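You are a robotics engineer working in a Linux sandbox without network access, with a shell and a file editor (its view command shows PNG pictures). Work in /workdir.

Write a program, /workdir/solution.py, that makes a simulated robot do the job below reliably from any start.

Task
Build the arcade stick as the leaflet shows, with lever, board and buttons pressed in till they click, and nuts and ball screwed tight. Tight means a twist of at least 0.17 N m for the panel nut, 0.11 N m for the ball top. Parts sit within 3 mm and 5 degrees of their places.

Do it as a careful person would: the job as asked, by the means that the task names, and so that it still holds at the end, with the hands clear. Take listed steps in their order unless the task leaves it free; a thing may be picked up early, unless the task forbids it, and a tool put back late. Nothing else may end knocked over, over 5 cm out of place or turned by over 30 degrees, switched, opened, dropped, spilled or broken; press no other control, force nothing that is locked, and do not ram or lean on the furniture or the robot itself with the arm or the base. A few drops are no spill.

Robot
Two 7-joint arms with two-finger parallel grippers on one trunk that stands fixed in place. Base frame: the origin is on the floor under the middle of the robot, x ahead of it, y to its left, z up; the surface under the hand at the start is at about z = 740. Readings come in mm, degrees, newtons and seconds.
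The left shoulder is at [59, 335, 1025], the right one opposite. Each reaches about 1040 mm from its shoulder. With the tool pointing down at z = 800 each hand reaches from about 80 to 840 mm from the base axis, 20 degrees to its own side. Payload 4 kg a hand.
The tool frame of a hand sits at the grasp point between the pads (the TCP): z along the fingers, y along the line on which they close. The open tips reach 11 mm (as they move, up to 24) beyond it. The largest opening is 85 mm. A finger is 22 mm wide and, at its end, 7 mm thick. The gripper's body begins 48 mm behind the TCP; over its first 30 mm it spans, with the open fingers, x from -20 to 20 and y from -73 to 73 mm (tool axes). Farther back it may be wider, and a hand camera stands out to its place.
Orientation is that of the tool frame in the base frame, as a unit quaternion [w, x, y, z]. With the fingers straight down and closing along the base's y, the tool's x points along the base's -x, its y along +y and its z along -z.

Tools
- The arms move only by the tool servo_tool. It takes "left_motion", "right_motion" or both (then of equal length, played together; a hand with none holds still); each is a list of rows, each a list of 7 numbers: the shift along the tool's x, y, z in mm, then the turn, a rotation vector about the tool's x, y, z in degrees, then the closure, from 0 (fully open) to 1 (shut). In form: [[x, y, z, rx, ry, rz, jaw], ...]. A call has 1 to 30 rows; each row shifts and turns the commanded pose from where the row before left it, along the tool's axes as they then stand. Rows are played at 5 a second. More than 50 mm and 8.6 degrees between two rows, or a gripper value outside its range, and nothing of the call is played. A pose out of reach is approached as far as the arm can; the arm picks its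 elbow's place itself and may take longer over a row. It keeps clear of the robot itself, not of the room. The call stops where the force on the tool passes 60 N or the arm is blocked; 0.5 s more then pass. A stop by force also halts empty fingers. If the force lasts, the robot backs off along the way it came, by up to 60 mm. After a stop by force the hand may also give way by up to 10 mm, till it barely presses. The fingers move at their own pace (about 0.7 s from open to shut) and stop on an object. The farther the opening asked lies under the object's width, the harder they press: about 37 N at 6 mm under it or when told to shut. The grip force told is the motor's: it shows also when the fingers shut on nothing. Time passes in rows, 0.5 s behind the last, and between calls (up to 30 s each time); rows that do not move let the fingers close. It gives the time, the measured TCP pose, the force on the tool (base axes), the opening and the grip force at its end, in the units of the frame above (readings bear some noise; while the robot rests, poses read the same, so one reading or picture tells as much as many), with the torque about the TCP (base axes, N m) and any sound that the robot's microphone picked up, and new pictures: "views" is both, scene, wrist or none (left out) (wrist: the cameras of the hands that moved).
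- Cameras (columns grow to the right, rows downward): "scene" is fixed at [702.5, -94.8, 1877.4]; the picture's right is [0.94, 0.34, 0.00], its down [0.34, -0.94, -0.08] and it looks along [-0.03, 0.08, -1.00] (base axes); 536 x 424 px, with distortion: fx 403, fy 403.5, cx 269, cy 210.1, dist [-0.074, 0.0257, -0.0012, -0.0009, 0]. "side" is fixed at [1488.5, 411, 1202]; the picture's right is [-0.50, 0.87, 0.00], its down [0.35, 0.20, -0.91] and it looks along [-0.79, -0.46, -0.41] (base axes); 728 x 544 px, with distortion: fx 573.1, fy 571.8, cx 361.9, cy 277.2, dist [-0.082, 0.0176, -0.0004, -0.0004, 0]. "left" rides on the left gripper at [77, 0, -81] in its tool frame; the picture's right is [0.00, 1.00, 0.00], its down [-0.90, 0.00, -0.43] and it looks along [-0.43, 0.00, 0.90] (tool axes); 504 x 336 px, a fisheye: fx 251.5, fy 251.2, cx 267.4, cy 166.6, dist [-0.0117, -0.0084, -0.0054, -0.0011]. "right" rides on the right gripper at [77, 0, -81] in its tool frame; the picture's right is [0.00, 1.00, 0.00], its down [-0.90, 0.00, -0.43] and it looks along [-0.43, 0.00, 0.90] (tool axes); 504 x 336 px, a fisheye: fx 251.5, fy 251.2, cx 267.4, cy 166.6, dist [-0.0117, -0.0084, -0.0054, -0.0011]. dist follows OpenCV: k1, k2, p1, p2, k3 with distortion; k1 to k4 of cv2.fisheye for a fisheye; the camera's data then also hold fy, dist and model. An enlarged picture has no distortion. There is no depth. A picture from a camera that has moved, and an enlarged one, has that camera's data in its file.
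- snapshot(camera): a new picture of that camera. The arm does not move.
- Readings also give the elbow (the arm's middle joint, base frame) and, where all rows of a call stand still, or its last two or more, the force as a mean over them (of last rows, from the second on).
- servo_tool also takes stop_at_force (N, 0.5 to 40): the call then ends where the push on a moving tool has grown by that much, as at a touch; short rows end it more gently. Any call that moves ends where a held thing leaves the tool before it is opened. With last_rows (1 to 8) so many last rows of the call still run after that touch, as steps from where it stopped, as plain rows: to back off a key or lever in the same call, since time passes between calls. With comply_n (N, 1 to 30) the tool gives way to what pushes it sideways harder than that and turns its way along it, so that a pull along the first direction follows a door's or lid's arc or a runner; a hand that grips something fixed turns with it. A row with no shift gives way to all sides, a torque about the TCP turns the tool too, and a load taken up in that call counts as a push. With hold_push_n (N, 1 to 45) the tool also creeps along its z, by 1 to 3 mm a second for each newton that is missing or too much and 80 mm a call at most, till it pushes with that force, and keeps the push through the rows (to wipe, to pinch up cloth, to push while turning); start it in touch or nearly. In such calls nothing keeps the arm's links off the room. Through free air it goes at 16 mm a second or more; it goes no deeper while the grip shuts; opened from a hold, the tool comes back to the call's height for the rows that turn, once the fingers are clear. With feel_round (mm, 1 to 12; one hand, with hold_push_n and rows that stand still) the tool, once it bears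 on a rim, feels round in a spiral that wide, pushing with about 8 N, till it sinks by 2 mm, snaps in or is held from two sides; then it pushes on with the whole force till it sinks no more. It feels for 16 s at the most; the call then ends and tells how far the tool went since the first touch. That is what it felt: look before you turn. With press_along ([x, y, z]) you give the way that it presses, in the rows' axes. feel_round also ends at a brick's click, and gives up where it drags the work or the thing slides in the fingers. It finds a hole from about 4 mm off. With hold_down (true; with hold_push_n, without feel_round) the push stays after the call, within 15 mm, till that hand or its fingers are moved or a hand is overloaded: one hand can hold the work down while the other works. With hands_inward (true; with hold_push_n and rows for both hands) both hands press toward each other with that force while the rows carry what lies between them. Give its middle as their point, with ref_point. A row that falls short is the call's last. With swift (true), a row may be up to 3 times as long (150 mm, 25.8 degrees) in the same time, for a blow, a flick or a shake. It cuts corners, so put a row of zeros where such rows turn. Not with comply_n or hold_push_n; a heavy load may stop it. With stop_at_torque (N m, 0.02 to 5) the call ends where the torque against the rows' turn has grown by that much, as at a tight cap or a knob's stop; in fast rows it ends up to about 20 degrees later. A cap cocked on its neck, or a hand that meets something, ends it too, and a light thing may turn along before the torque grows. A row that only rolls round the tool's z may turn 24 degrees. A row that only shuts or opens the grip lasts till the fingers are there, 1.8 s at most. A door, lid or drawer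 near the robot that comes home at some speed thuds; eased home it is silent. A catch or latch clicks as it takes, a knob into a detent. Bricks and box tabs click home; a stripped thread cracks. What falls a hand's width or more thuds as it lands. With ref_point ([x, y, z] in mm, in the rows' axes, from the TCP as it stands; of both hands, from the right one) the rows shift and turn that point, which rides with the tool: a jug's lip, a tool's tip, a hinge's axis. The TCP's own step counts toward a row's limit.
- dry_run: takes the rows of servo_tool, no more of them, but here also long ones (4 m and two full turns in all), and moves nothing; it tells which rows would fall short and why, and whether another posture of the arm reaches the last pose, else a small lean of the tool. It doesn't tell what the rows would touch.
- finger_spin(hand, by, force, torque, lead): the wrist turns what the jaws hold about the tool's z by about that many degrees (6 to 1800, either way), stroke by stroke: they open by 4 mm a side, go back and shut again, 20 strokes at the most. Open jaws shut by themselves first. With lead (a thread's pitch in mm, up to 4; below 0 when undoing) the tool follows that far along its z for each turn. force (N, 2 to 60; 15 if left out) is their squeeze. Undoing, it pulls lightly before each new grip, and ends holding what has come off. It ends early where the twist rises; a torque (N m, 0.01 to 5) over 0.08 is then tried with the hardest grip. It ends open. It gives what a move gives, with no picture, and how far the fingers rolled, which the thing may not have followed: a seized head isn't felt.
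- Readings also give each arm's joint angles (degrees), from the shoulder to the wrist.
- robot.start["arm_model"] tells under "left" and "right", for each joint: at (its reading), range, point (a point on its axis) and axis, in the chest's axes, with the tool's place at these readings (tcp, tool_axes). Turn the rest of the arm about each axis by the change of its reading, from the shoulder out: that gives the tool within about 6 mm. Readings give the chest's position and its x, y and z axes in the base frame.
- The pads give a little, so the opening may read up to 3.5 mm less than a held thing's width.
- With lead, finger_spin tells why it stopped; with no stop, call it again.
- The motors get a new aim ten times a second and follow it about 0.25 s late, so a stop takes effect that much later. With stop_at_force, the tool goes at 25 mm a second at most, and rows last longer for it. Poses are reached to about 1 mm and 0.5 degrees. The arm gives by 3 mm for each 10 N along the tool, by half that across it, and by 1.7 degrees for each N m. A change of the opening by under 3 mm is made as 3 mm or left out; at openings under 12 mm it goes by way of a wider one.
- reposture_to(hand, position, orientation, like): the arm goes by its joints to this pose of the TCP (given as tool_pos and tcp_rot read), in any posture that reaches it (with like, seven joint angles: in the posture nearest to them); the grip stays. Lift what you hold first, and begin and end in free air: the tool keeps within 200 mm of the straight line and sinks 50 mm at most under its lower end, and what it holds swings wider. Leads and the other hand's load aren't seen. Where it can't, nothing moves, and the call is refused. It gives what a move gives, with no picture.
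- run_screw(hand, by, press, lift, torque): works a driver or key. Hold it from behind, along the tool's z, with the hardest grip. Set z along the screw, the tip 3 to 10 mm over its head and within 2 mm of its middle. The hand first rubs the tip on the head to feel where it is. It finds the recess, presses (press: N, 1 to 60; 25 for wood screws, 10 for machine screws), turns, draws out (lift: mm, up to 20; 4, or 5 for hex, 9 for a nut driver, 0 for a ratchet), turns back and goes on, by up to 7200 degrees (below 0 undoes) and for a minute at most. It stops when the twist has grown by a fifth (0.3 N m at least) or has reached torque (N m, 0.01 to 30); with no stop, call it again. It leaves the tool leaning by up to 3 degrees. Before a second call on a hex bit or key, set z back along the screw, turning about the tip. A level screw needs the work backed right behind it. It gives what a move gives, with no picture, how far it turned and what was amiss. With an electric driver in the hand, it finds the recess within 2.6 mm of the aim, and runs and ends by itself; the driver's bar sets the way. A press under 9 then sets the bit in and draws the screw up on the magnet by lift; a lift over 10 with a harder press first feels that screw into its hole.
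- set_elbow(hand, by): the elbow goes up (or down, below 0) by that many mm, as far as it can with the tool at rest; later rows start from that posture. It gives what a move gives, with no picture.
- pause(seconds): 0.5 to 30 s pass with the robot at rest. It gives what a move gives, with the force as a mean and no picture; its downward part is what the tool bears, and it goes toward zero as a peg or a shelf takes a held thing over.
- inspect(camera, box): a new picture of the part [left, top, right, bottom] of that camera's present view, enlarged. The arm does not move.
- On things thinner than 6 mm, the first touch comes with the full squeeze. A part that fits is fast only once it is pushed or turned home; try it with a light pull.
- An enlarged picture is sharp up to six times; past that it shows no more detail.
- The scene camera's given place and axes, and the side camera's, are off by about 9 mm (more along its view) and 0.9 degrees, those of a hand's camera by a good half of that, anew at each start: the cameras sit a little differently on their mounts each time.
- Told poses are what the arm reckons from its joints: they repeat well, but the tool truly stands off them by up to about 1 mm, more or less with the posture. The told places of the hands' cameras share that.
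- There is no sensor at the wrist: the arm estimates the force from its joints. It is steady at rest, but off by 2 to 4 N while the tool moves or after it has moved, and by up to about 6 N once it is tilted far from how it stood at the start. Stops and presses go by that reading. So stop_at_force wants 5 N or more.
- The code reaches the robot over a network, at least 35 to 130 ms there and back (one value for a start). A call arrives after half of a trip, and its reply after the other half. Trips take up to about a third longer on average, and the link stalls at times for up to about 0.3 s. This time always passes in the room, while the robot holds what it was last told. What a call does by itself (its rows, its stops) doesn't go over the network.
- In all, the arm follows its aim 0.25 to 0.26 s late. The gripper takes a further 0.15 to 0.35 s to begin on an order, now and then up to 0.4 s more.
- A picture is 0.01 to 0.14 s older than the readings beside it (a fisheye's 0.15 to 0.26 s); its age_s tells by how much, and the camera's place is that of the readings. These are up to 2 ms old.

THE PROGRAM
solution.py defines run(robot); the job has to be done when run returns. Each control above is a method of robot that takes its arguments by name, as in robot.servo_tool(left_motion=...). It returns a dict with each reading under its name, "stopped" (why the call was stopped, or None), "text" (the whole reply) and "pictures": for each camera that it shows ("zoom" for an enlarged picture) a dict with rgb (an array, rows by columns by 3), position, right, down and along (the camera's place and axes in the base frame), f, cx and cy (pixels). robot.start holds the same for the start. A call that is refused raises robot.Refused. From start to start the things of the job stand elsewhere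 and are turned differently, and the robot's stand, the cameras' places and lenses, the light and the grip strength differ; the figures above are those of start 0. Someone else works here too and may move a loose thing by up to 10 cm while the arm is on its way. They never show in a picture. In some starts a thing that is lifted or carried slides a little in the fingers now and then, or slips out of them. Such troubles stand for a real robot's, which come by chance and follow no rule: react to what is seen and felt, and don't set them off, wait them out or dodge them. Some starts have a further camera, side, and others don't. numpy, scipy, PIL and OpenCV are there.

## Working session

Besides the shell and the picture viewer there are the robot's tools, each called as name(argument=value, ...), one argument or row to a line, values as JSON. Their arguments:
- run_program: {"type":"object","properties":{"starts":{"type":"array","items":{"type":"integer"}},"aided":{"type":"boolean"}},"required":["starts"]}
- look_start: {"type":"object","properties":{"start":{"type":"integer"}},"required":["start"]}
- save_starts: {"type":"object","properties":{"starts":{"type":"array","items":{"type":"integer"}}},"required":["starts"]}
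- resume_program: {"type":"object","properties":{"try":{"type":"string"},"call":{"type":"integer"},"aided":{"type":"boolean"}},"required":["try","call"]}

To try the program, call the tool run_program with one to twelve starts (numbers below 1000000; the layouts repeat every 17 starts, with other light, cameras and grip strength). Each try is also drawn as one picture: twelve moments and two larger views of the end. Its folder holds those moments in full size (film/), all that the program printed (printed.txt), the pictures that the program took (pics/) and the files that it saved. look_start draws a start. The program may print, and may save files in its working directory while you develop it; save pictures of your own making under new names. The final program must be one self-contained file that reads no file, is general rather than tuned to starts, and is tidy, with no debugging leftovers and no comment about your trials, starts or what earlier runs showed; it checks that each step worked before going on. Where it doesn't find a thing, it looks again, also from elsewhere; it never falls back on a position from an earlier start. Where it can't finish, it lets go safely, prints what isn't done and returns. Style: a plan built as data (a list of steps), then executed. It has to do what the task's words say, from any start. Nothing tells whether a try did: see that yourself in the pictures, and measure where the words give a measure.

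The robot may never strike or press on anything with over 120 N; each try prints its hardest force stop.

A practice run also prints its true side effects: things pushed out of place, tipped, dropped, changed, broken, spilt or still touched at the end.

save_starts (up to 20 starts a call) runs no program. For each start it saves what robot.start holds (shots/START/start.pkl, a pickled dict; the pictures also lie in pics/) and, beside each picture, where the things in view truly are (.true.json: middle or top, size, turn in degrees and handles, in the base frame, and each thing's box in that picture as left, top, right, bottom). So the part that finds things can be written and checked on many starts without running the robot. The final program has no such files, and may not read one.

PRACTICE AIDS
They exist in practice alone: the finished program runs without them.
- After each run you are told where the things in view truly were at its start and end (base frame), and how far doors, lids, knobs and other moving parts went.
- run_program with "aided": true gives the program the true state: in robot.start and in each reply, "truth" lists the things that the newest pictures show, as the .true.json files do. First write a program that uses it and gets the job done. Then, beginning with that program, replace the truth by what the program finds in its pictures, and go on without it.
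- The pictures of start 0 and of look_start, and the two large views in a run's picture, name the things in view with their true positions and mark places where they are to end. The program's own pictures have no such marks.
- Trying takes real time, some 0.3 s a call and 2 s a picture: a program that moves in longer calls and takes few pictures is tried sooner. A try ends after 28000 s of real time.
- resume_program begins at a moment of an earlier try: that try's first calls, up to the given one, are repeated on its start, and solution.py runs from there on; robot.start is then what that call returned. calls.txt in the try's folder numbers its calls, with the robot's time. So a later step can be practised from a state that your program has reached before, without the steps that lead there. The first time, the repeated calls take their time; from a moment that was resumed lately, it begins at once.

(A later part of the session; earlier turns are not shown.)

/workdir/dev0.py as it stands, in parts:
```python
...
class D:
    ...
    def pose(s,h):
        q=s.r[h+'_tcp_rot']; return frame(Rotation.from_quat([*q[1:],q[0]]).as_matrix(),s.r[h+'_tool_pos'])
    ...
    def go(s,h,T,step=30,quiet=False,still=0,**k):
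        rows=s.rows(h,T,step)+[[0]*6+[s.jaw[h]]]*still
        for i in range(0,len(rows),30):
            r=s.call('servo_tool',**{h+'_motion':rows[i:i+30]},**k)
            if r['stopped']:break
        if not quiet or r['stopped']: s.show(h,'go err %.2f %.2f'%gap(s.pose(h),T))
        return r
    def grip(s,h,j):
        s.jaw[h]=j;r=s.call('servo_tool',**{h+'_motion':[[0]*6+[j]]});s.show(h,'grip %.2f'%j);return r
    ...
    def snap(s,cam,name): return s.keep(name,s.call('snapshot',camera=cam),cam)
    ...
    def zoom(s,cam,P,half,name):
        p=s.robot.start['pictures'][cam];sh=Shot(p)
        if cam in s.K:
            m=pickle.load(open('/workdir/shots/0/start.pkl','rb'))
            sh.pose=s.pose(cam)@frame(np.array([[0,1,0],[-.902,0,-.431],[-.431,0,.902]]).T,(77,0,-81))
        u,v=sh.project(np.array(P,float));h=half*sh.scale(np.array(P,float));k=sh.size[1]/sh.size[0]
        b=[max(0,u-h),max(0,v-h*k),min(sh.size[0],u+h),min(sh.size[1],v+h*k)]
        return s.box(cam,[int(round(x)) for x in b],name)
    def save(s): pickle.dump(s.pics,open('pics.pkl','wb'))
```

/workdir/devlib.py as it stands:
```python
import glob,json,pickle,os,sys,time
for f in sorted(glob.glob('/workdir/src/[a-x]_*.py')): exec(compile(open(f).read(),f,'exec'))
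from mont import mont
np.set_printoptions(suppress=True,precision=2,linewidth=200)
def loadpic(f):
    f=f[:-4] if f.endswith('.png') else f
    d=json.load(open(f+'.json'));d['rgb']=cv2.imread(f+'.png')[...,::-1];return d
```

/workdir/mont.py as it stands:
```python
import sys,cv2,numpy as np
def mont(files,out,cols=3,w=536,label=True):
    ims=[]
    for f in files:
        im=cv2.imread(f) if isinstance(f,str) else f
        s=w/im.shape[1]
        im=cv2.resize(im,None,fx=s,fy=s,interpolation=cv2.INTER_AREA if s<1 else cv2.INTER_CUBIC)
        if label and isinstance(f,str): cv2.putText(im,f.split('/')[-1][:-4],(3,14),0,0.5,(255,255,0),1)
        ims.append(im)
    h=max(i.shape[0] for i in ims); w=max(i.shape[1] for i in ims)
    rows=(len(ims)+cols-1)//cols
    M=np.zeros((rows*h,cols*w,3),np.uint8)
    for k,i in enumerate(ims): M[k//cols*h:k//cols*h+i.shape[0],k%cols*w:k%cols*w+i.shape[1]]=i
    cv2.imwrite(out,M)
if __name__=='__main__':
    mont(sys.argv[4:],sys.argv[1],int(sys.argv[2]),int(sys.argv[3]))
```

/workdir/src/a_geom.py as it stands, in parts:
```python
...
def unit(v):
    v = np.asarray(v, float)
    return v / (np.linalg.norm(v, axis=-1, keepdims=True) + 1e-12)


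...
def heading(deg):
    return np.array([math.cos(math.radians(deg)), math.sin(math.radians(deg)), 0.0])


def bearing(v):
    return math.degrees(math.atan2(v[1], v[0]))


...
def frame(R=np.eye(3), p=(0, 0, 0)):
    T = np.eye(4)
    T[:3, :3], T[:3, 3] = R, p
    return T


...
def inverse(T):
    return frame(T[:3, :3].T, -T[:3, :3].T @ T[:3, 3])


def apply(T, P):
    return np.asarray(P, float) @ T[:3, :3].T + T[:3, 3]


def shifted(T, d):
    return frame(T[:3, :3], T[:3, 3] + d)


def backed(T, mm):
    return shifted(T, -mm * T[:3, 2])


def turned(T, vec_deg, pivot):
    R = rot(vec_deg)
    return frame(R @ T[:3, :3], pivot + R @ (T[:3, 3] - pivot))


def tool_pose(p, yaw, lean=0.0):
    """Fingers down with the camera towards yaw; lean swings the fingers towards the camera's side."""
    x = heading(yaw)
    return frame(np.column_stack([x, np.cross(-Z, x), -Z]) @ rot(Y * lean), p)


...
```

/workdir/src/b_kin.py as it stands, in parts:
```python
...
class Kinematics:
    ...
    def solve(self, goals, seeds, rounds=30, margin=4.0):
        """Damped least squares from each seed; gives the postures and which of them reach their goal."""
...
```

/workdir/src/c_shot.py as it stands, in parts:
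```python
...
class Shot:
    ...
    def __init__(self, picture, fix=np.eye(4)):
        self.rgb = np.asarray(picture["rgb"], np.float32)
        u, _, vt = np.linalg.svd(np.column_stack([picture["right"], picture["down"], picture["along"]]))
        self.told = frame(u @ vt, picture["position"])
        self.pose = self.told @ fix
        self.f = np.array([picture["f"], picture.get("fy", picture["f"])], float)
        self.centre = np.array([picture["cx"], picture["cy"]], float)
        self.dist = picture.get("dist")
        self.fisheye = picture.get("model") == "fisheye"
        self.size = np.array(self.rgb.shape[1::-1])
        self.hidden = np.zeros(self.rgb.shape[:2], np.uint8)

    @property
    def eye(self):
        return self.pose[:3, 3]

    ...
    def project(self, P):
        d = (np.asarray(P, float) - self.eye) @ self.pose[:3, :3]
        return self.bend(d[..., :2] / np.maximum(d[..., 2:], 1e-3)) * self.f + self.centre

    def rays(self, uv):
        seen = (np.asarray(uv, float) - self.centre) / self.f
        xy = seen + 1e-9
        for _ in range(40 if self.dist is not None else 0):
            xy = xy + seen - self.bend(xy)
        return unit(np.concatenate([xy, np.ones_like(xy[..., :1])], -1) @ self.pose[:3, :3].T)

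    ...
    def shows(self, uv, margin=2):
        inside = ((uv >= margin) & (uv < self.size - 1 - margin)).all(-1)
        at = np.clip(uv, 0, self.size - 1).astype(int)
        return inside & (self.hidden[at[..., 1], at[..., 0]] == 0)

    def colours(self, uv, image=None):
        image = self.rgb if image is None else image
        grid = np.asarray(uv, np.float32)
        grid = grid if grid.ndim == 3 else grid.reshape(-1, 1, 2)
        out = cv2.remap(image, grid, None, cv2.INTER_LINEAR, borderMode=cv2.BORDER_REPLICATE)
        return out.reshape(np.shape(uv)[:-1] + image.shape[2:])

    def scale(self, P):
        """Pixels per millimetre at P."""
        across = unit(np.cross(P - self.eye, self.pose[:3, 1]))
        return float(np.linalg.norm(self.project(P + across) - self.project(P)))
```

View /workdir/tmp/a.png

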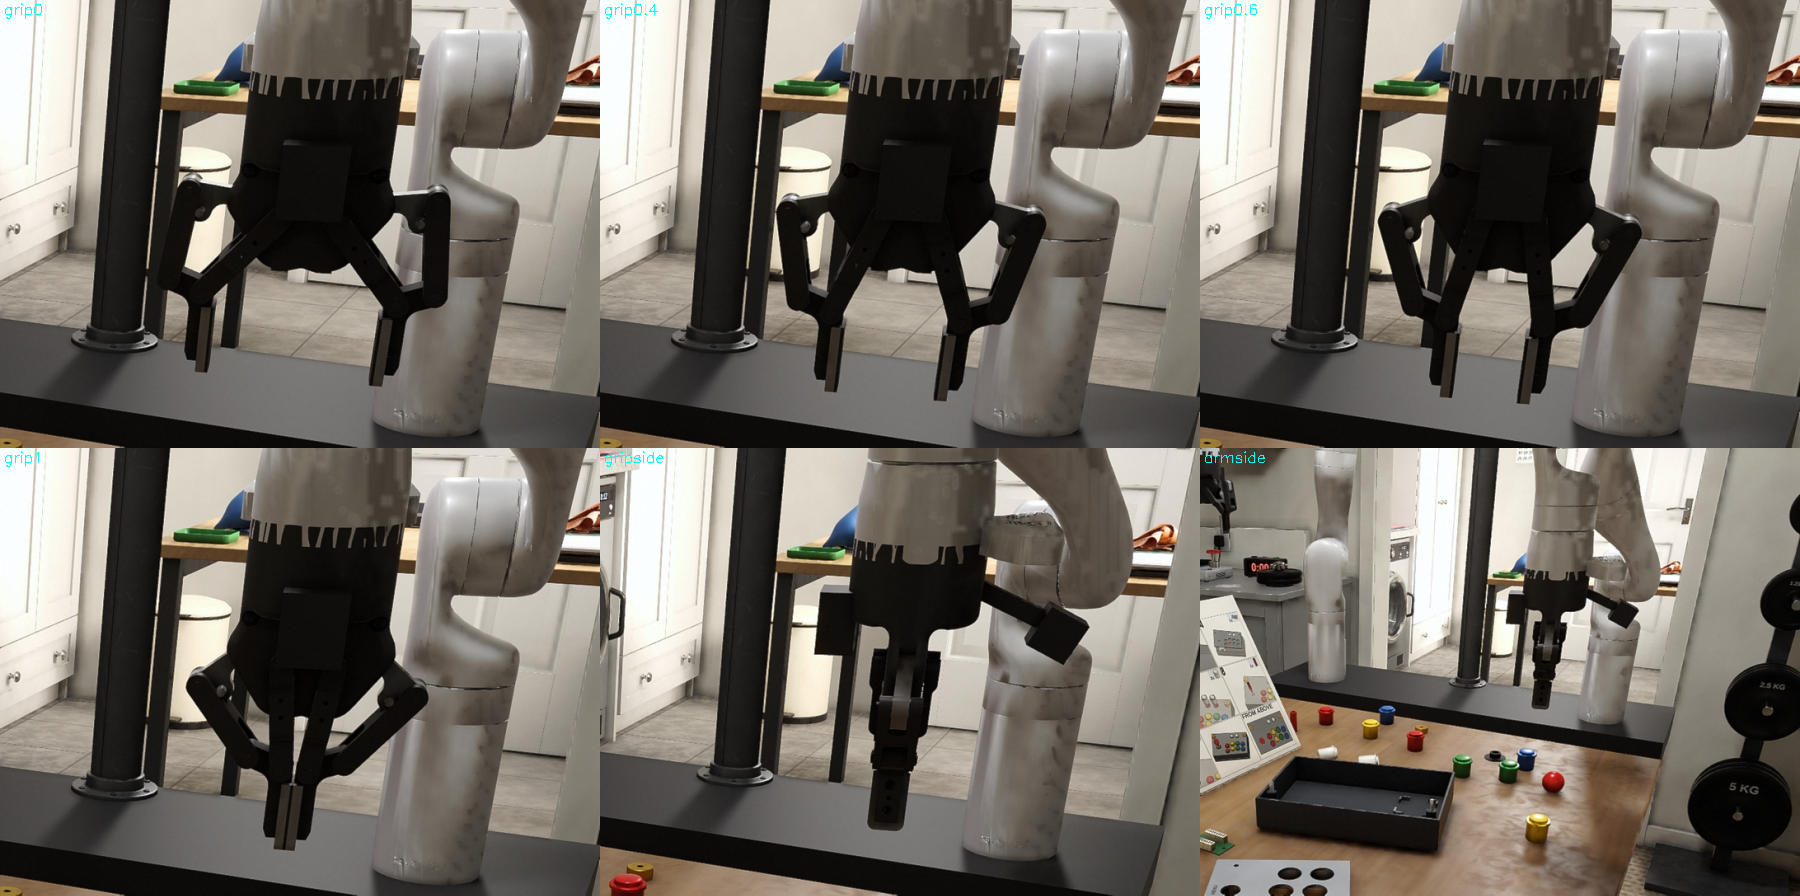

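View /workdir/tmp/b.png

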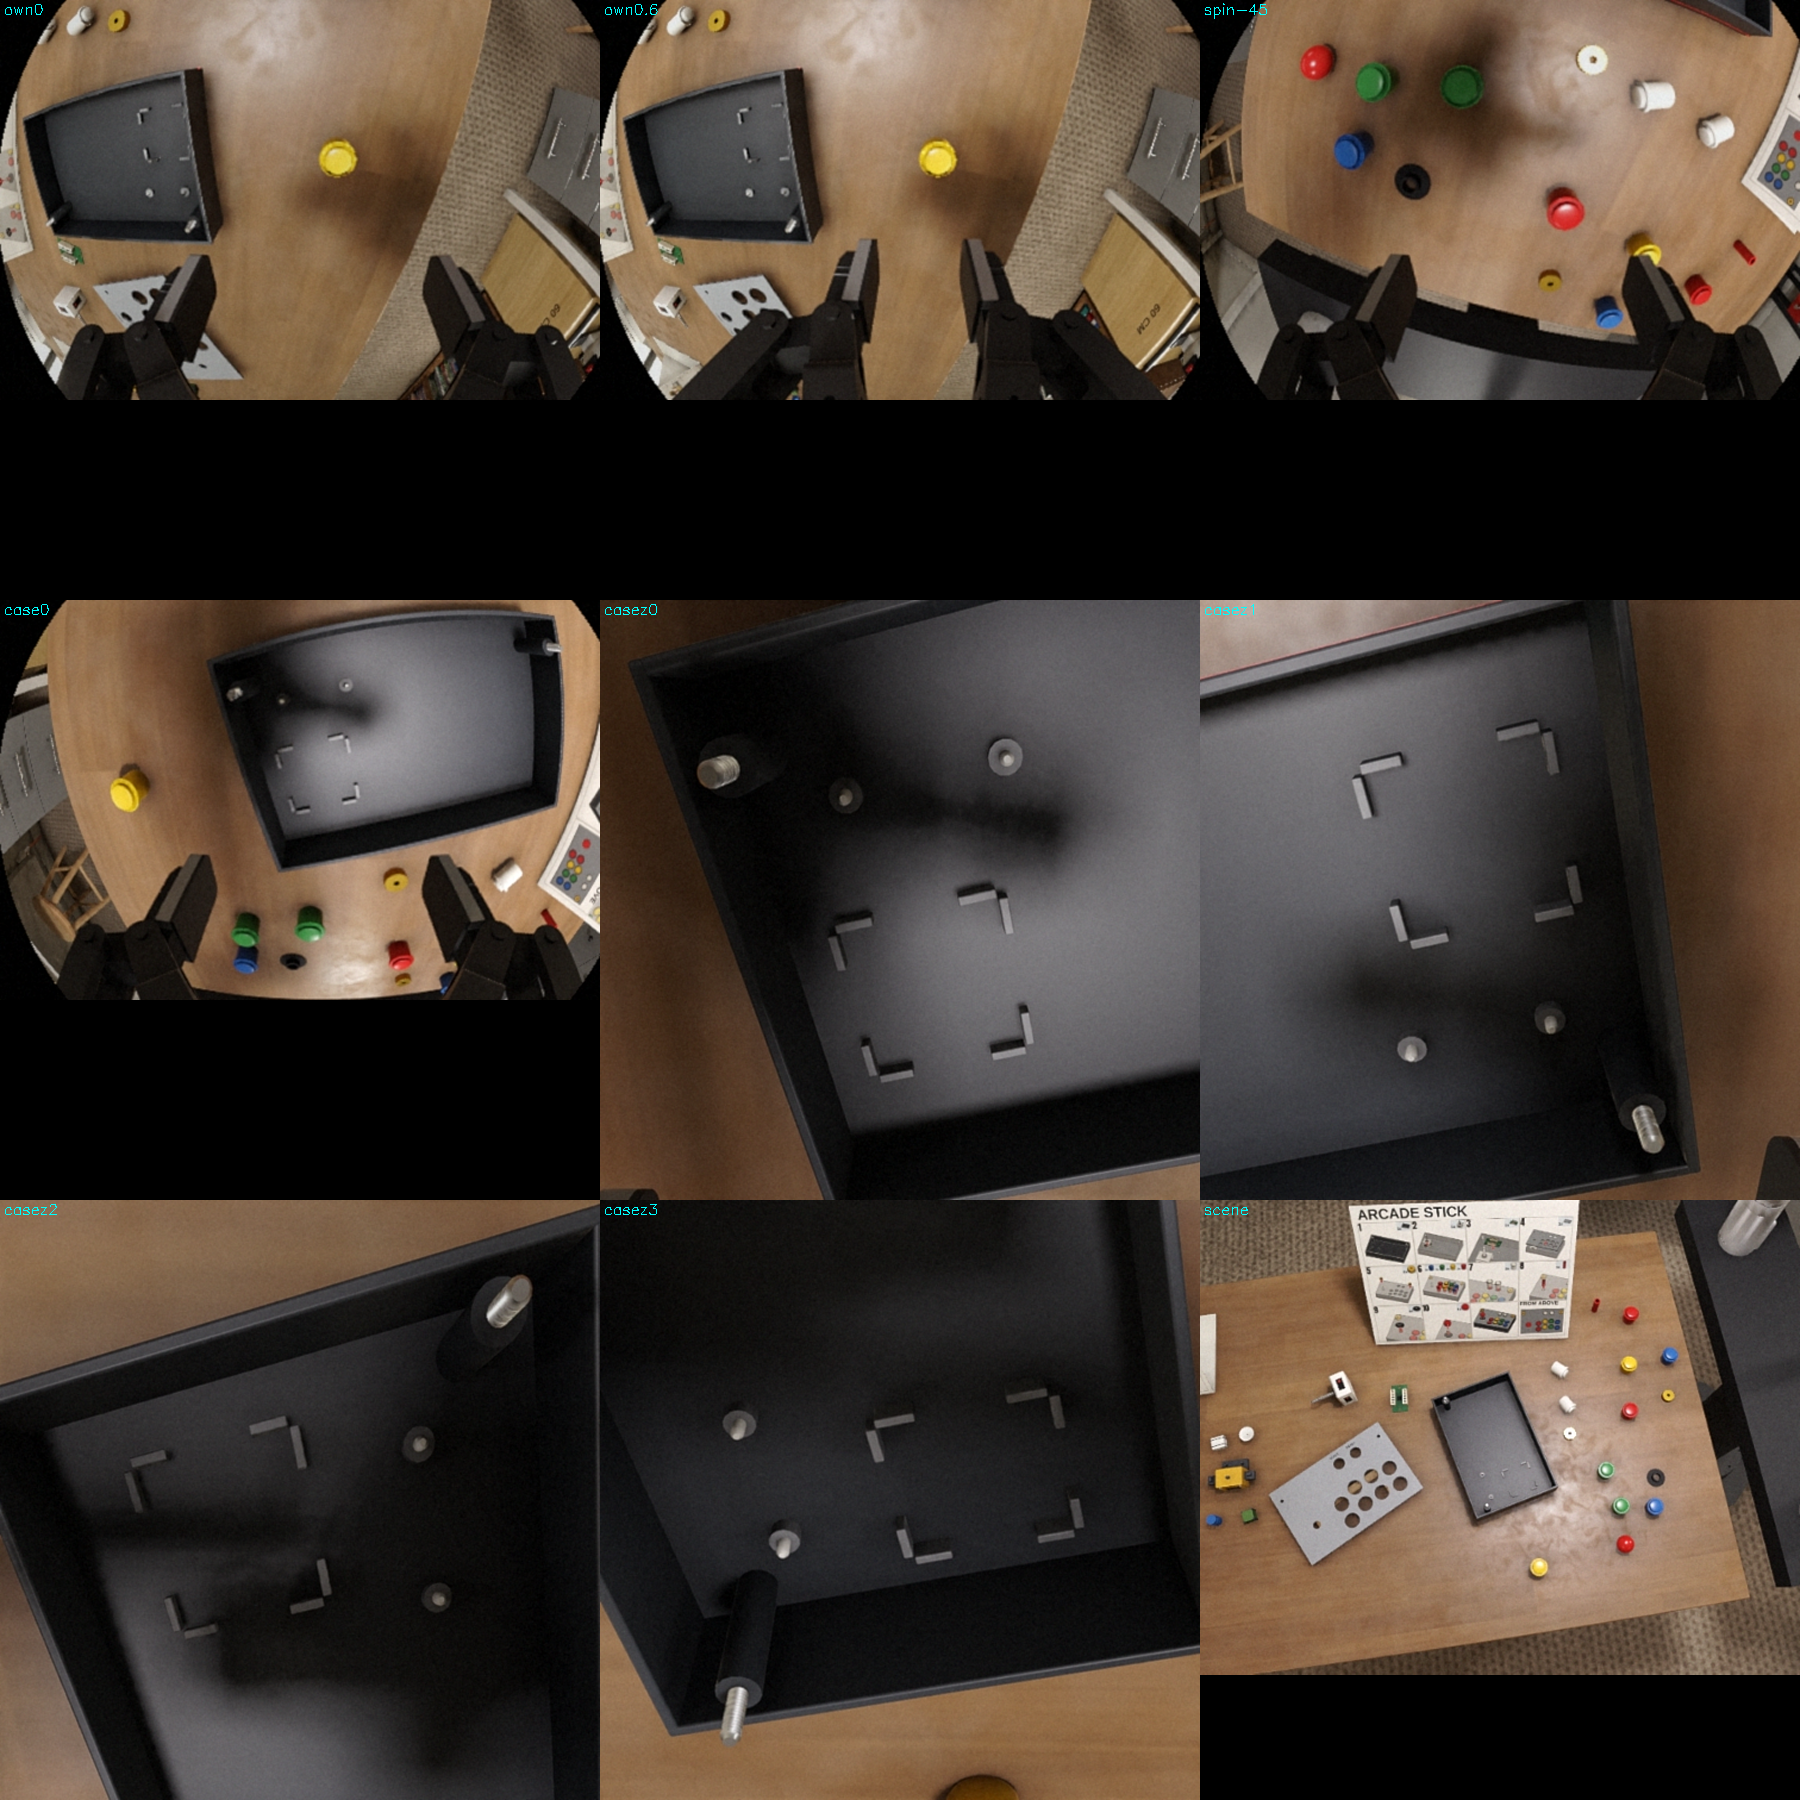

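```bash
cd /workdir
cat > src/d_solid.py <<'EOF'


# ---------------------------------------------------------------- shapes and how they are matched to pictures

class Solid:
    """Upright cylinders (x, y, r, z0, z1), boxes (low, high), a sphere, and rings and patches drawn on them."""

    def __init__(self, cylinders=(), boxes=(), sphere=None, rings=(), patches=()):
        self.cylinders = np.array(cylinders, float).reshape(-1, 5)
        self.boxes = np.array(boxes, float).reshape(-1, 2, 3)
        self.sphere, self.rings, self.patches = sphere, list(rings), list(patches)
        self.cache = {}
        self.cloud = self.lines(4.0)[0] if sphere is None else sphere * unit(
            np.array([[math.cos(2.4 * i), math.sin(2.4 * i), math.tan(math.asin(i / 100 - 0.995))] for i in range(200)]))
        self.middle = (self.cloud.min(0) + self.cloud.max(0)) / 2
        self.radius = np.linalg.norm(self.cloud - self.middle, axis=1).max()

    @staticmethod
    def ring(centre, r, step, u=X, v=Y):
        a = np.linspace(0, 2 * np.pi, max(12, int(2 * np.pi * r / step)), endpoint=False)[:, None]
        return centre + r * (np.cos(a) * u + np.sin(a) * v), np.cos(a) * v - np.sin(a) * u

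    @staticmethod
    def segment(a, b, step):
        n = max(2, int(np.linalg.norm(b - a) / step))
        return a + (b - a) * (np.arange(n)[:, None] + 0.5) / n, np.tile(unit(b - a), (n, 1))

    def lines(self, step):
        """Points and directions along the edges that don't depend on the view."""
        if step not in self.cache:
            out = [(np.zeros((0, 3)), np.zeros((0, 3)))]
            out += [self.ring((x, y, z), r, step) for x, y, r, *ends in self.cylinders for z in ends]
            out += [self.ring((x, y, z), r, step) for x, y, r, z in self.rings]
            for box in [*self.boxes, *np.array(self.patches, float)]:
                for axis in np.flatnonzero(box[1] - box[0] > 0):
                    starts = {(box[i, 0], box[j, 1], box[k, 2]) for i, j, k in np.ndindex(2, 2, 2) if (i, j, k)[axis] == 0}
                    out += [self.segment(np.array(a), a + np.eye(3)[axis] * (box[1] - box[0]), step) for a in sorted(starts)]
            self.cache[step] = tuple(map(np.vstack, zip(*out)))
        return self.cache[step]

    def hides(self, P, eye, grow=-0.12):
        """Whether the solid lies between the eye and each point."""
        d = eye - P + 1e-7
        blocked = np.zeros(len(P), bool)
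        for low, high in self.boxes:
            a, b = (low - grow - P) / d, (high + grow - P) / d
            blocked |= np.maximum(np.minimum(a, b).max(1), 0) < np.minimum(np.maximum(a, b).min(1), 1)
        for x, y, r, z0, z1 in self.cylinders:
            q, dd = P[:, :2] - (x, y), (d[:, :2] ** 2).sum(1)
            mid = -(q * d[:, :2]).sum(1) / dd
            half = np.sqrt(np.maximum(mid ** 2 - ((q * q).sum(1) - (r + grow) ** 2) / dd, 0))
            a, b = (z0 - grow - P[:, 2]) / d[:, 2], (z1 + grow - P[:, 2]) / d[:, 2]
            blocked |= np.maximum(np.maximum(mid - half, np.minimum(a, b)), 0) < np.minimum(mid + half, np.maximum(a, b))
        if self.sphere:
            along = np.clip(-(P * d).sum(1) / (d * d).sum(1), 0, 1)[:, None]
            blocked |= np.linalg.norm(P + along * d, axis=1) < self.sphere + grow
        return blocked

    def edges(self, eye, step):
        """The edges and outlines seen from the eye, all in the solid's own frame."""
        out = [self.lines(step)]
        for x, y, r, z0, z1 in self.cylinders:
            to_eye = eye - (x, y, eye[2])
            far = np.linalg.norm(to_eye)
            if far > 1.2 * r and z1 - z0 > 2.5:
                for sign in (1, -1):
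                    foot = r * heading(bearing(to_eye) + sign * math.degrees(math.acos(r / far))) + (x, y, 0)
                    out.append(self.segment(foot + z0 * Z, foot + z1 * Z, step))
        if self.sphere:
            k, u = self.sphere / np.linalg.norm(eye), unit(np.cross(eye, (0.3, 0.9, 0.01)))
            out.append(self.ring(eye * k * k, self.sphere * math.sqrt(1 - k * k), step, u, np.cross(unit(eye), u)))
        P, D = map(np.vstack, zip(*out))
        seen = ~self.hides(P, eye)
        return P[seen], D[seen]


def outline(shot, solid, T, step=None):
    """Where a solid's visible edges fall in a picture: points in space, pixels and normals."""
    if step is None:
        step = max(3.0 / shot.scale(apply(T, solid.middle)), solid.radius / 40)
        step = 2.0 ** round(math.log2(step))
    P, D = solid.edges(apply(inverse(T), shot.eye), step)
    P, D = apply(T, P), D @ T[:3, :3].T
    uv = shot.project(P)
    along = shot.project(P + 0.2 * D) - uv
    size = np.linalg.norm(along, axis=1)
    keep = size > 0.25 * (np.percentile(size, 80) if len(size) else 0)
    return P[keep], uv[keep], unit(along[keep])[:, ::-1] * (1, -1)


def silhouette(shot, solid, T, grow=0.0):
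    mask = np.zeros(shot.hidden.shape, np.uint8)
    hull = cv2.convexHull(np.clip(shot.project(apply(T, solid.cloud)), -3000, 3000).round().astype(np.int32))
    cv2.fillConvexPoly(mask, hull, 1)
    width = int(round(2 * abs(grow) * shot.scale(apply(T, solid.middle))))
    if width:
        cv2.polylines(mask, [hull], True, int(grow > 0), min(width, 200))
    return mask


def edge_field(shot, blur):
    """Per pixel: how clearly an edge runs there, as a vector at twice its normal's angle."""
    if blur not in shot.fields:
        image = cv2.GaussianBlur(shot.rgb, (0, 0), blur)
        gx, gy = (cv2.Sobel(image, cv2.CV_32F, *k, scale=0.125) for k in ((1, 0), (0, 1)))
        xx, yy, xy = (gx * gx).mean(2), (gy * gy).mean(2), (gx * gy).mean(2)
        floor = ((1.0 + 0.022 * cv2.blur(image.mean(2), (9, 9))) * (1.0 / blur) ** 0.7) ** 2
        shot.fields[blur] = np.dstack([xx - yy, 2 * xy]) / (xx + yy + floor)[..., None] * (shot.hidden == 0)[..., None]
    return shot.fields[blur]


def search(shot, solid, poses, reach, blur=1.0, slide=(X, Y)):
    """Tries each pose slid by up to reach mm; gives (score, pose) pairs, the best first."""
    found = []
    for T in poses:
        middle = apply(T, solid.middle)
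        _, uv, normal = outline(shot, solid, T)
        if len(uv) < 8:
            continue
        keep = np.linspace(0, len(uv) - 1, min(len(uv), 260)).astype(int)
        uv, (nx, ny) = uv[keep], normal[keep].T
        span = int(reach * shot.scale(middle)) + 1
        soft = max(blur, round(span / 12) / 2)
        stride = max(1, int(soft))
        offsets = np.arange(-(span // stride), span // stride + 1) * stride
        field = edge_field(shot, soft)
        cols = np.clip(uv[:, :1].round().astype(int) + offsets, -1, shot.size[0]) + 1
        rows = np.clip(uv[:, 1:].round().astype(int) + offsets, -1, shot.size[1]) + 1
        patch = np.pad(field, ((1, 1), (1, 1), (0, 0)))[rows[:, :, None], cols[:, None, :]]
        score = np.einsum("nijk,nk->ij", patch, np.c_[nx * nx - ny * ny, 2 * nx * ny].astype(np.float32)) / len(uv)
        score[np.hypot(offsets[:, None], offsets) > span] = -1
        i, j = np.unravel_index(score.argmax(), score.shape)
        ray = shot.rays(shot.project(middle) + (offsets[j], offsets[i]))
        up = np.cross(*slide)
        found.append((float(score[i, j]), shifted(T, shot.eye + ray * ((middle - shot.eye) @ up) / (ray @ up) - middle)))
    return sorted(found, key=lambda pair: -pair[0])


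def edge_offsets(shot, uv, normal, span):
    """For each outline point, the distance along its normal to the nearest clear edge, and its strength."""
    s = np.arange(-span - 1.5, span + 1.6, 0.5)
    across = normal[:, None, ::-1] * (1, -1)
    line = uv[:, None] + s[:, None] * normal[:, None]
    profile = sum(shot.colours(line + k * across, shot.smooth) for k in (-1.2, 0, 1.2)) / 3
    slope = np.linalg.norm(profile[:, 2:] - profile[:, :-2], axis=2) / math.sqrt(3)
    slope /= 1.0 + 0.022 * profile.mean((1, 2))[:, None]
    before, here, after, s = slope[:, :-2], slope[:, 1:-1], slope[:, 2:], s[2:-2]
    merit = np.where((here >= before) & (here > after), here / (here + 3) * np.exp(-0.5 * (s / span) ** 2), 0)
    rows, k = np.arange(len(uv)), merit.argmax(1)
    a, b, c = before[rows, k], here[rows, k], after[rows, k]
    offset = s[k] + 0.25 * (a - c) / np.minimum(a - 2 * b + c, -1e-6)
    usable = (merit[rows, k] > 0) & shot.shows(line[:, 0]) & shot.shows(line[:, -1])
    return np.where(usable, offset, 0), usable * b * b / (b * b + 2.0)


def refine(shots, solid, T, freedom, axes=np.eye(3), pivot=None, spans=(4, 3, 2, 2, 1.5)):
    """Fits a pose to the edges in the pictures.

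    freedom: how far it may plausibly shift (mm) and turn (degrees) along the given axes.
    Gives the pose and the share of its visible outline that the pictures bear out.
    """
    start, centre = T, apply(T, solid.middle) if pivot is None else pivot
    freedom, total, support = np.asarray(freedom, float), np.zeros(6), 0.0

    def moved(p):
        return shifted(turned(start, axes @ p[3:], centre), axes @ p[:3])

    for span in spans:
        rows, offsets, weights, shown = [], [], [], []
        for shot in shots:
            P, uv, normal = outline(shot, solid, T)
            if not len(P):
                continue
            offset, weight = edge_offsets(shot, uv, normal, span)
            shifts = [axes[:, k] for k in range(3)] + [np.radians(np.cross(axes[:, k], P - centre)) for k in range(3)]
            rows.append(np.column_stack([((shot.project(P + 0.1 * d) - uv) * normal).sum(1) * 10 for d in shifts]))
            offsets.append(offset), weights.append(weight), shown.append(shot.shows(uv, 4))
        if not rows or sum(map(np.sum, shown)) < 10:
            return T, 0.0
        J, offset, weight = np.vstack(rows) * freedom, np.concatenate(offsets), np.concatenate(weights)
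        step, prior = np.zeros(6), total / np.maximum(freedom, 1e-9)
        for width in span * np.array([0.8, 0.5, 0.35, 0.3, 0.3]):
            w = weight / (1 + ((offset - J @ step) / width) ** 2) ** 2
            step = np.linalg.solve(J.T @ (w[:, None] * J) + 3 * np.eye(6), J.T @ (w * offset) - 3 * prior)
        total = total + step * freedom
        T = moved(total)
        support = float((weight * (np.abs(offset - J @ step) < 1.0)).sum() / np.concatenate(shown).sum())
    return T, support
EOF
python3 - <<'EOF'
import re
s=open('src/c_shot.py').read()
s=s.replace("        self.hidden = np.zeros(self.rgb.shape[:2], np.uint8)\n","        self.hidden = np.zeros(self.rgb.shape[:2], np.uint8)\n        self.smooth = cv2.GaussianBlur(self.rgb, (0, 0), 0.7)\n        self.fields = {}\n")
open('src/c_shot.py','w').write(s)
EOF
cat >> devlib.py <<'EOF'
def draw(shot,items,k=2,crop=None,gain=1):
    im=np.clip(255*(shot.rgb/255)**(1/gain),0,255).astype(np.uint8)[...,::-1]
    x0=y0=0
    if crop is not None:
        P,half=crop;c=shot.project(np.array(P,float));h=half*shot.scale(np.array(P,float));x0,y0=c-h;k=k/(2*h)
        im=cv2.warpAffine(im,np.array([[k,0,-x0*k],[0,k,-y0*k]]),(int(2*h*k+.5),)*2,flags=cv2.INTER_CUBIC)
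    else: im=cv2.warpAffine(im,np.array([[k,0,0],[0,k,0]],float),(int(im.shape[1]*k),int(im.shape[0]*k)),flags=cv2.INTER_CUBIC)
    for solid,T in items:
        _,uv,_=outline(shot,solid,T)
        for p in (uv-(x0,y0))*k:
            if abs(p).max()<5000: cv2.circle(im,tuple((p*16).round().astype(int).tolist()),12,(255,0,255),-1,cv2.LINE_AA,4)
    return im
EOF
cat > solution.py <<'EOF'
exec(open('/workdir/dev0.py').read())
def run(robot):
    d=D(robot);h='left'
    d.go('right',shifted(d.pose('right'),Z*(1100-d.pose('right')[2,3])))
    d.go('right',tool_pose([250,-520,1100],0))
    q=True
    d.go(h,tool_pose([450,120,920],0))
    for a in (-135,-45,45,135):
        d.go(h,tool_pose([450,120,920],a),still=2,quiet=q);d.snap(h,f'spin{a}')
    d.grip(h,0)
    def views(name,P,half,yaws,back=75,leans=(0,-45)):
        for yaw in yaws:
            for lean in leans:
                T=backed(tool_pose(P,yaw,lean),back)
                if lean: T=shifted(T,Z*25)
                d.go(h,shifted(d.pose(h),Z*(900-d.pose(h)[2,3])),quiet=q)
                d.go(h,shifted(T,Z*(900-T[2,3])),quiet=q)
                d.go(h,T,still=2,quiet=q)
                d.zoom(h,P,half,f'{name}_{yaw}_{lean}')
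    views('button',[656,348,757],30,(0,90),leans=(0,-30))
    views('ball',[480,325,757],35,(0,90),leans=(0,-30))
    views('cover',[387,206,746],30,(180,120),leans=(0,-30))
    views('nut',[545,92,746],28,(-90,180),leans=(0,))
    views('small',[542,30,753],30,(30,120),leans=(0,))
    views('sleeve',[439,-189,760],35,(90,140),leans=(0,))
    d.go(h,shifted(d.pose(h),Z*100))
    d.go(h,tool_pose([300,400,1000],0))
    h='right'
    d.go(h,tool_pose([300,-200,1100],0));d.go(h,tool_pose([600,-50,1050],0))
    for k,(P,half,T) in enumerate([([890,-39,746],45,tool_pose([840,-39,830],10,25)),([890,-39,746],45,tool_pose([850,20,840],25,40)),([1028,-59,766],65,tool_pose([940,-60,850],10,50)),([1028,-59,766],65,tool_pose([930,10,850],20,50)),([950,110,750],120,tool_pose([850,80,860],25,45))]):
        d.go(h,T,still=2);d.zoom(h,P,half,f'far{k}')
    d.save()
EOF
```

```text
(no output)
```

run_program(
  starts=[11],
)

```text
start 11: the program ran to its end; ended at 170 s after 100 calls; force stops 0; side effects: none; picture: runs/007_start11/film.png
truly, at the start (base frame, mm): arcade stick case middle [708.0, 97.0, 773.0], turned -77.0 degrees; top panel middle [1013.0, 147.0, 754.0], turned -152.0 degrees; shaft sleeve middle [439.0, -189.0, 760.0], turned -68.0 degrees; dust cover middle [387.0, 206.0, 746.0], turned -82.0 degrees; lever unit middle [1028.0, -59.0, 766.0], turned -163.0 degrees; encoder board middle [890.0, -39.0, 746.0], turned 87.0 degrees; arcade button middle [367.0, -156.0, 757.0], turned 178.0 degrees; arcade button middle [417.0, 63.0, 757.0], turned -13.0 degrees; arcade button middle [397.0, -39.0, 757.0], turned 117.0 degrees; arcade button middle [656.0, 348.0, 757.0], turned 162.0 degrees; arcade button middle [476.0, 255.0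, 757.0], turned 5.0 degrees; arcade button middle [491.0, 180.0, 757.0], turned 150.0 degrees; arcade button middle [304.0, -48.0, 757.0], turned -93.0 degrees; arcade button middle [409.0, 266.0, 757.0], turned 10.0 degrees; small button middle [543.0, -51.0, 753.0], turned -47.0 degrees; small button middle [542.0, 30.0, 753.0], turned -61.0 degrees
truly, at the end (base frame, mm): arcade stick case middle [708.0, 97.0, 773.0], turned -77.0 degrees; top panel middle [1013.0, 147.0, 754.0], turned -152.0 degrees; shaft sleeve middle [439.0, -189.0, 760.0], turned -68.0 degrees; dust cover middle [387.0, 206.0, 746.0], turned -82.0 degrees; lever unit middle [1028.0, -59.0, 766.0], turned -163.0 degrees; encoder board middle [890.0, -39.0, 746.0], turned 87.0 degrees; arcade button middle [367.0, -156.0, 757.0], turned 178.0 degrees; arcade button middle [417.0, 63.0, 757.0], turned -13.0 degrees; arcade button middle [397.0, -39.0, 757.0], turned 117.0 degrees; arcade button middle [656.0, 348.0, 757.0], turned 162.0 degrees; arcade button middle [476.0, 255.0, 757.0], turned 5.0 degrees; arcade button middle [491.0, 180.0, 757.0], turned 150.0 degrees; arcade button middle [304.0, -48.0, 757.0], turned -93.0 degrees; arcade button middle [409.0, 266.0, 757.0], turned 10.0 degrees; small button middle [543.0, -51.0, 753.0], turned -47.0 degrees; small button middle [542.0, 30.0, 753.0], turned -61.0 degrees
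go err 0.40 0.11 t 1.4 [486.8, -242.0, 1100.0] [0.002, 0.002, 1.0, 0.0] F [0.1, -1.1, -0.2] w 85.3 0.1 [-25.7, 27.6, -62.7, 75.2, 24.4, 91.0, 146.3]  
go err 0.88 0.28 t 7.2 [250.5, -520.7, 1100.2] [-0.001, 1.0, 0.002, 0.001] F [0.4, 0.2, -0.2] w 85.3 0.1 [-75.3, -5.9, -26.1, 101.3, -2.7, 83.9, 49.7]  
go err 1.02 0.34 t 13.1 [450.1, 120.2, 919.0] [0.002, 1.0, -0.002, -0.001] F [-0.3, 0.7, -0.4] w 85.3 0.0 [34.4, 25.6, 9.2, 98.6, -5.0, 56.2, -23.1]  
grip 0.00 t 30.0 [450.0, 119.6, 918.9] [0.0, 0.383, 0.924, 0.0] F [-1.9, 0.3, 0.7] w 85.3 0.1 [58.2, 30.2, 44.8, 99.4, -24.1, 60.4, -140.2]  
UNREACHABLE
UNREACHABLE
UNREACHABLE
UNREACHABLE
UNREACHABLE
UNREACHABLE
UNREACHABLE
UNREACHABLE
UNREACHABLE
go err 0.65 0.15 t 146.1 [438.0, -189.2, 934.7] [-0.001, 0.342, 0.94, -0.001] F [-0.8, -0.4, -0.9] w 85.3 0.1 [47.8, 53.0, -17.4, 45.2, 13.7, 83.3, 159.9]  
go err 2.28 0.11 t 153.8 [302.2, 400.6, 1000.0] [0.001, 1.0, 0.0, 0.0] F [-0.9, 1.1, -0.9] w 85.3 0.1 [17.3, -6.0, 30.9, 120.5, 3.3, 64.8, 12.1]  
go err 0.58 0.28 t 156.6 [300.3, -200.4, 1099.7] [0.002, 1.0, -0.001, -0.001] F [0.6, -0.4, 0.4] w 85.3 0.2 [-72.8, -27.6, -62.7, 100.1, -24.1, 93.1, 11.6]  
go err 1.17 0.36 t 159.6 [601.1, -49.9, 1050.4] [0.001, 1.0, 0.0, -0.003] F [-0.2, 0.0, -0.1] w 85.3 0.0 [-137.6, -54.2, -109.3, 36.3, -53.6, 108.6, -6.4]  
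go err 2.68 0.65 t 162.8 [841.4, -37.2, 831.4] [-0.022, 0.972, 0.081, 0.218] F [-0.4, -0.4, -0.3] w 85.3 0.2 [-147.3, -77.3, -111.7, 29.1, -67.2, 65.8, 4.2]  
go err 0.54 0.48 t 164.7 [849.7, 19.6, 840.2] [-0.075, 0.916, 0.207, 0.335] F [0.5, 0.8, 1.4] w 85.3 0.0 [-140.7, -72.6, -123.1, 49.5, -79.4, 43.9, 39.4]  
go err 0.90 0.15 t 166.7 [939.4, -59.4, 850.3] [-0.036, 0.903, 0.079, 0.42] F [1.4, 0.5, 0.6] w 85.3 0.0 [-146.3, -78.8, -117.0, 41.3, -79.7, 33.6, 23.1]  
go err 1.29 0.17 t 168.4 [930.7, 9.4, 850.9] [-0.072, 0.893, 0.157, 0.416] F [1.7, 0.4, 1.0] w 85.3 0.0 [-146.5, -79.3, -119.8, 35.9, -82.0, 35.6, 30.1]  
go err 1.45 0.19 t 170.3 [849.4, 80.2, 858.7] [-0.083, 0.901, 0.2, 0.375] F [1.9, 0.4, 0.4] w 85.3 0.0 [-136.4, -73.6, -121.8, 47.1, -79.5, 38.8, 33.7]
```

```bash
cd /workdir; cd runs/007_start11; python3 /workdir/mont.py /workdir/tmp/a.png 5 360 button*.png ball*.png cover*.png nut*.png small*.png sleeve*.png far*.png; python3 -c "
import pickle
p=pickle.load(open('pics.pkl','rb'))
print({k:v for k,v in p['far0'].items() if k not in ('rgb','reply')},p['far0']['rgb'].shape)"
```

```text
{'position': array([877.4, -32.5, 936.8]), 'right': array([ 0.1681, -0.9857, -0.0065]), 'down': array([-0.9857, -0.1681,  0.0029]), 'along': array([-0.004 ,  0.0059, -1.    ]), 'f': 1030.9, 'cx': 191.4, 'cy': 328.2, 'age_s': 0.158} (504, 504, 3)
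```

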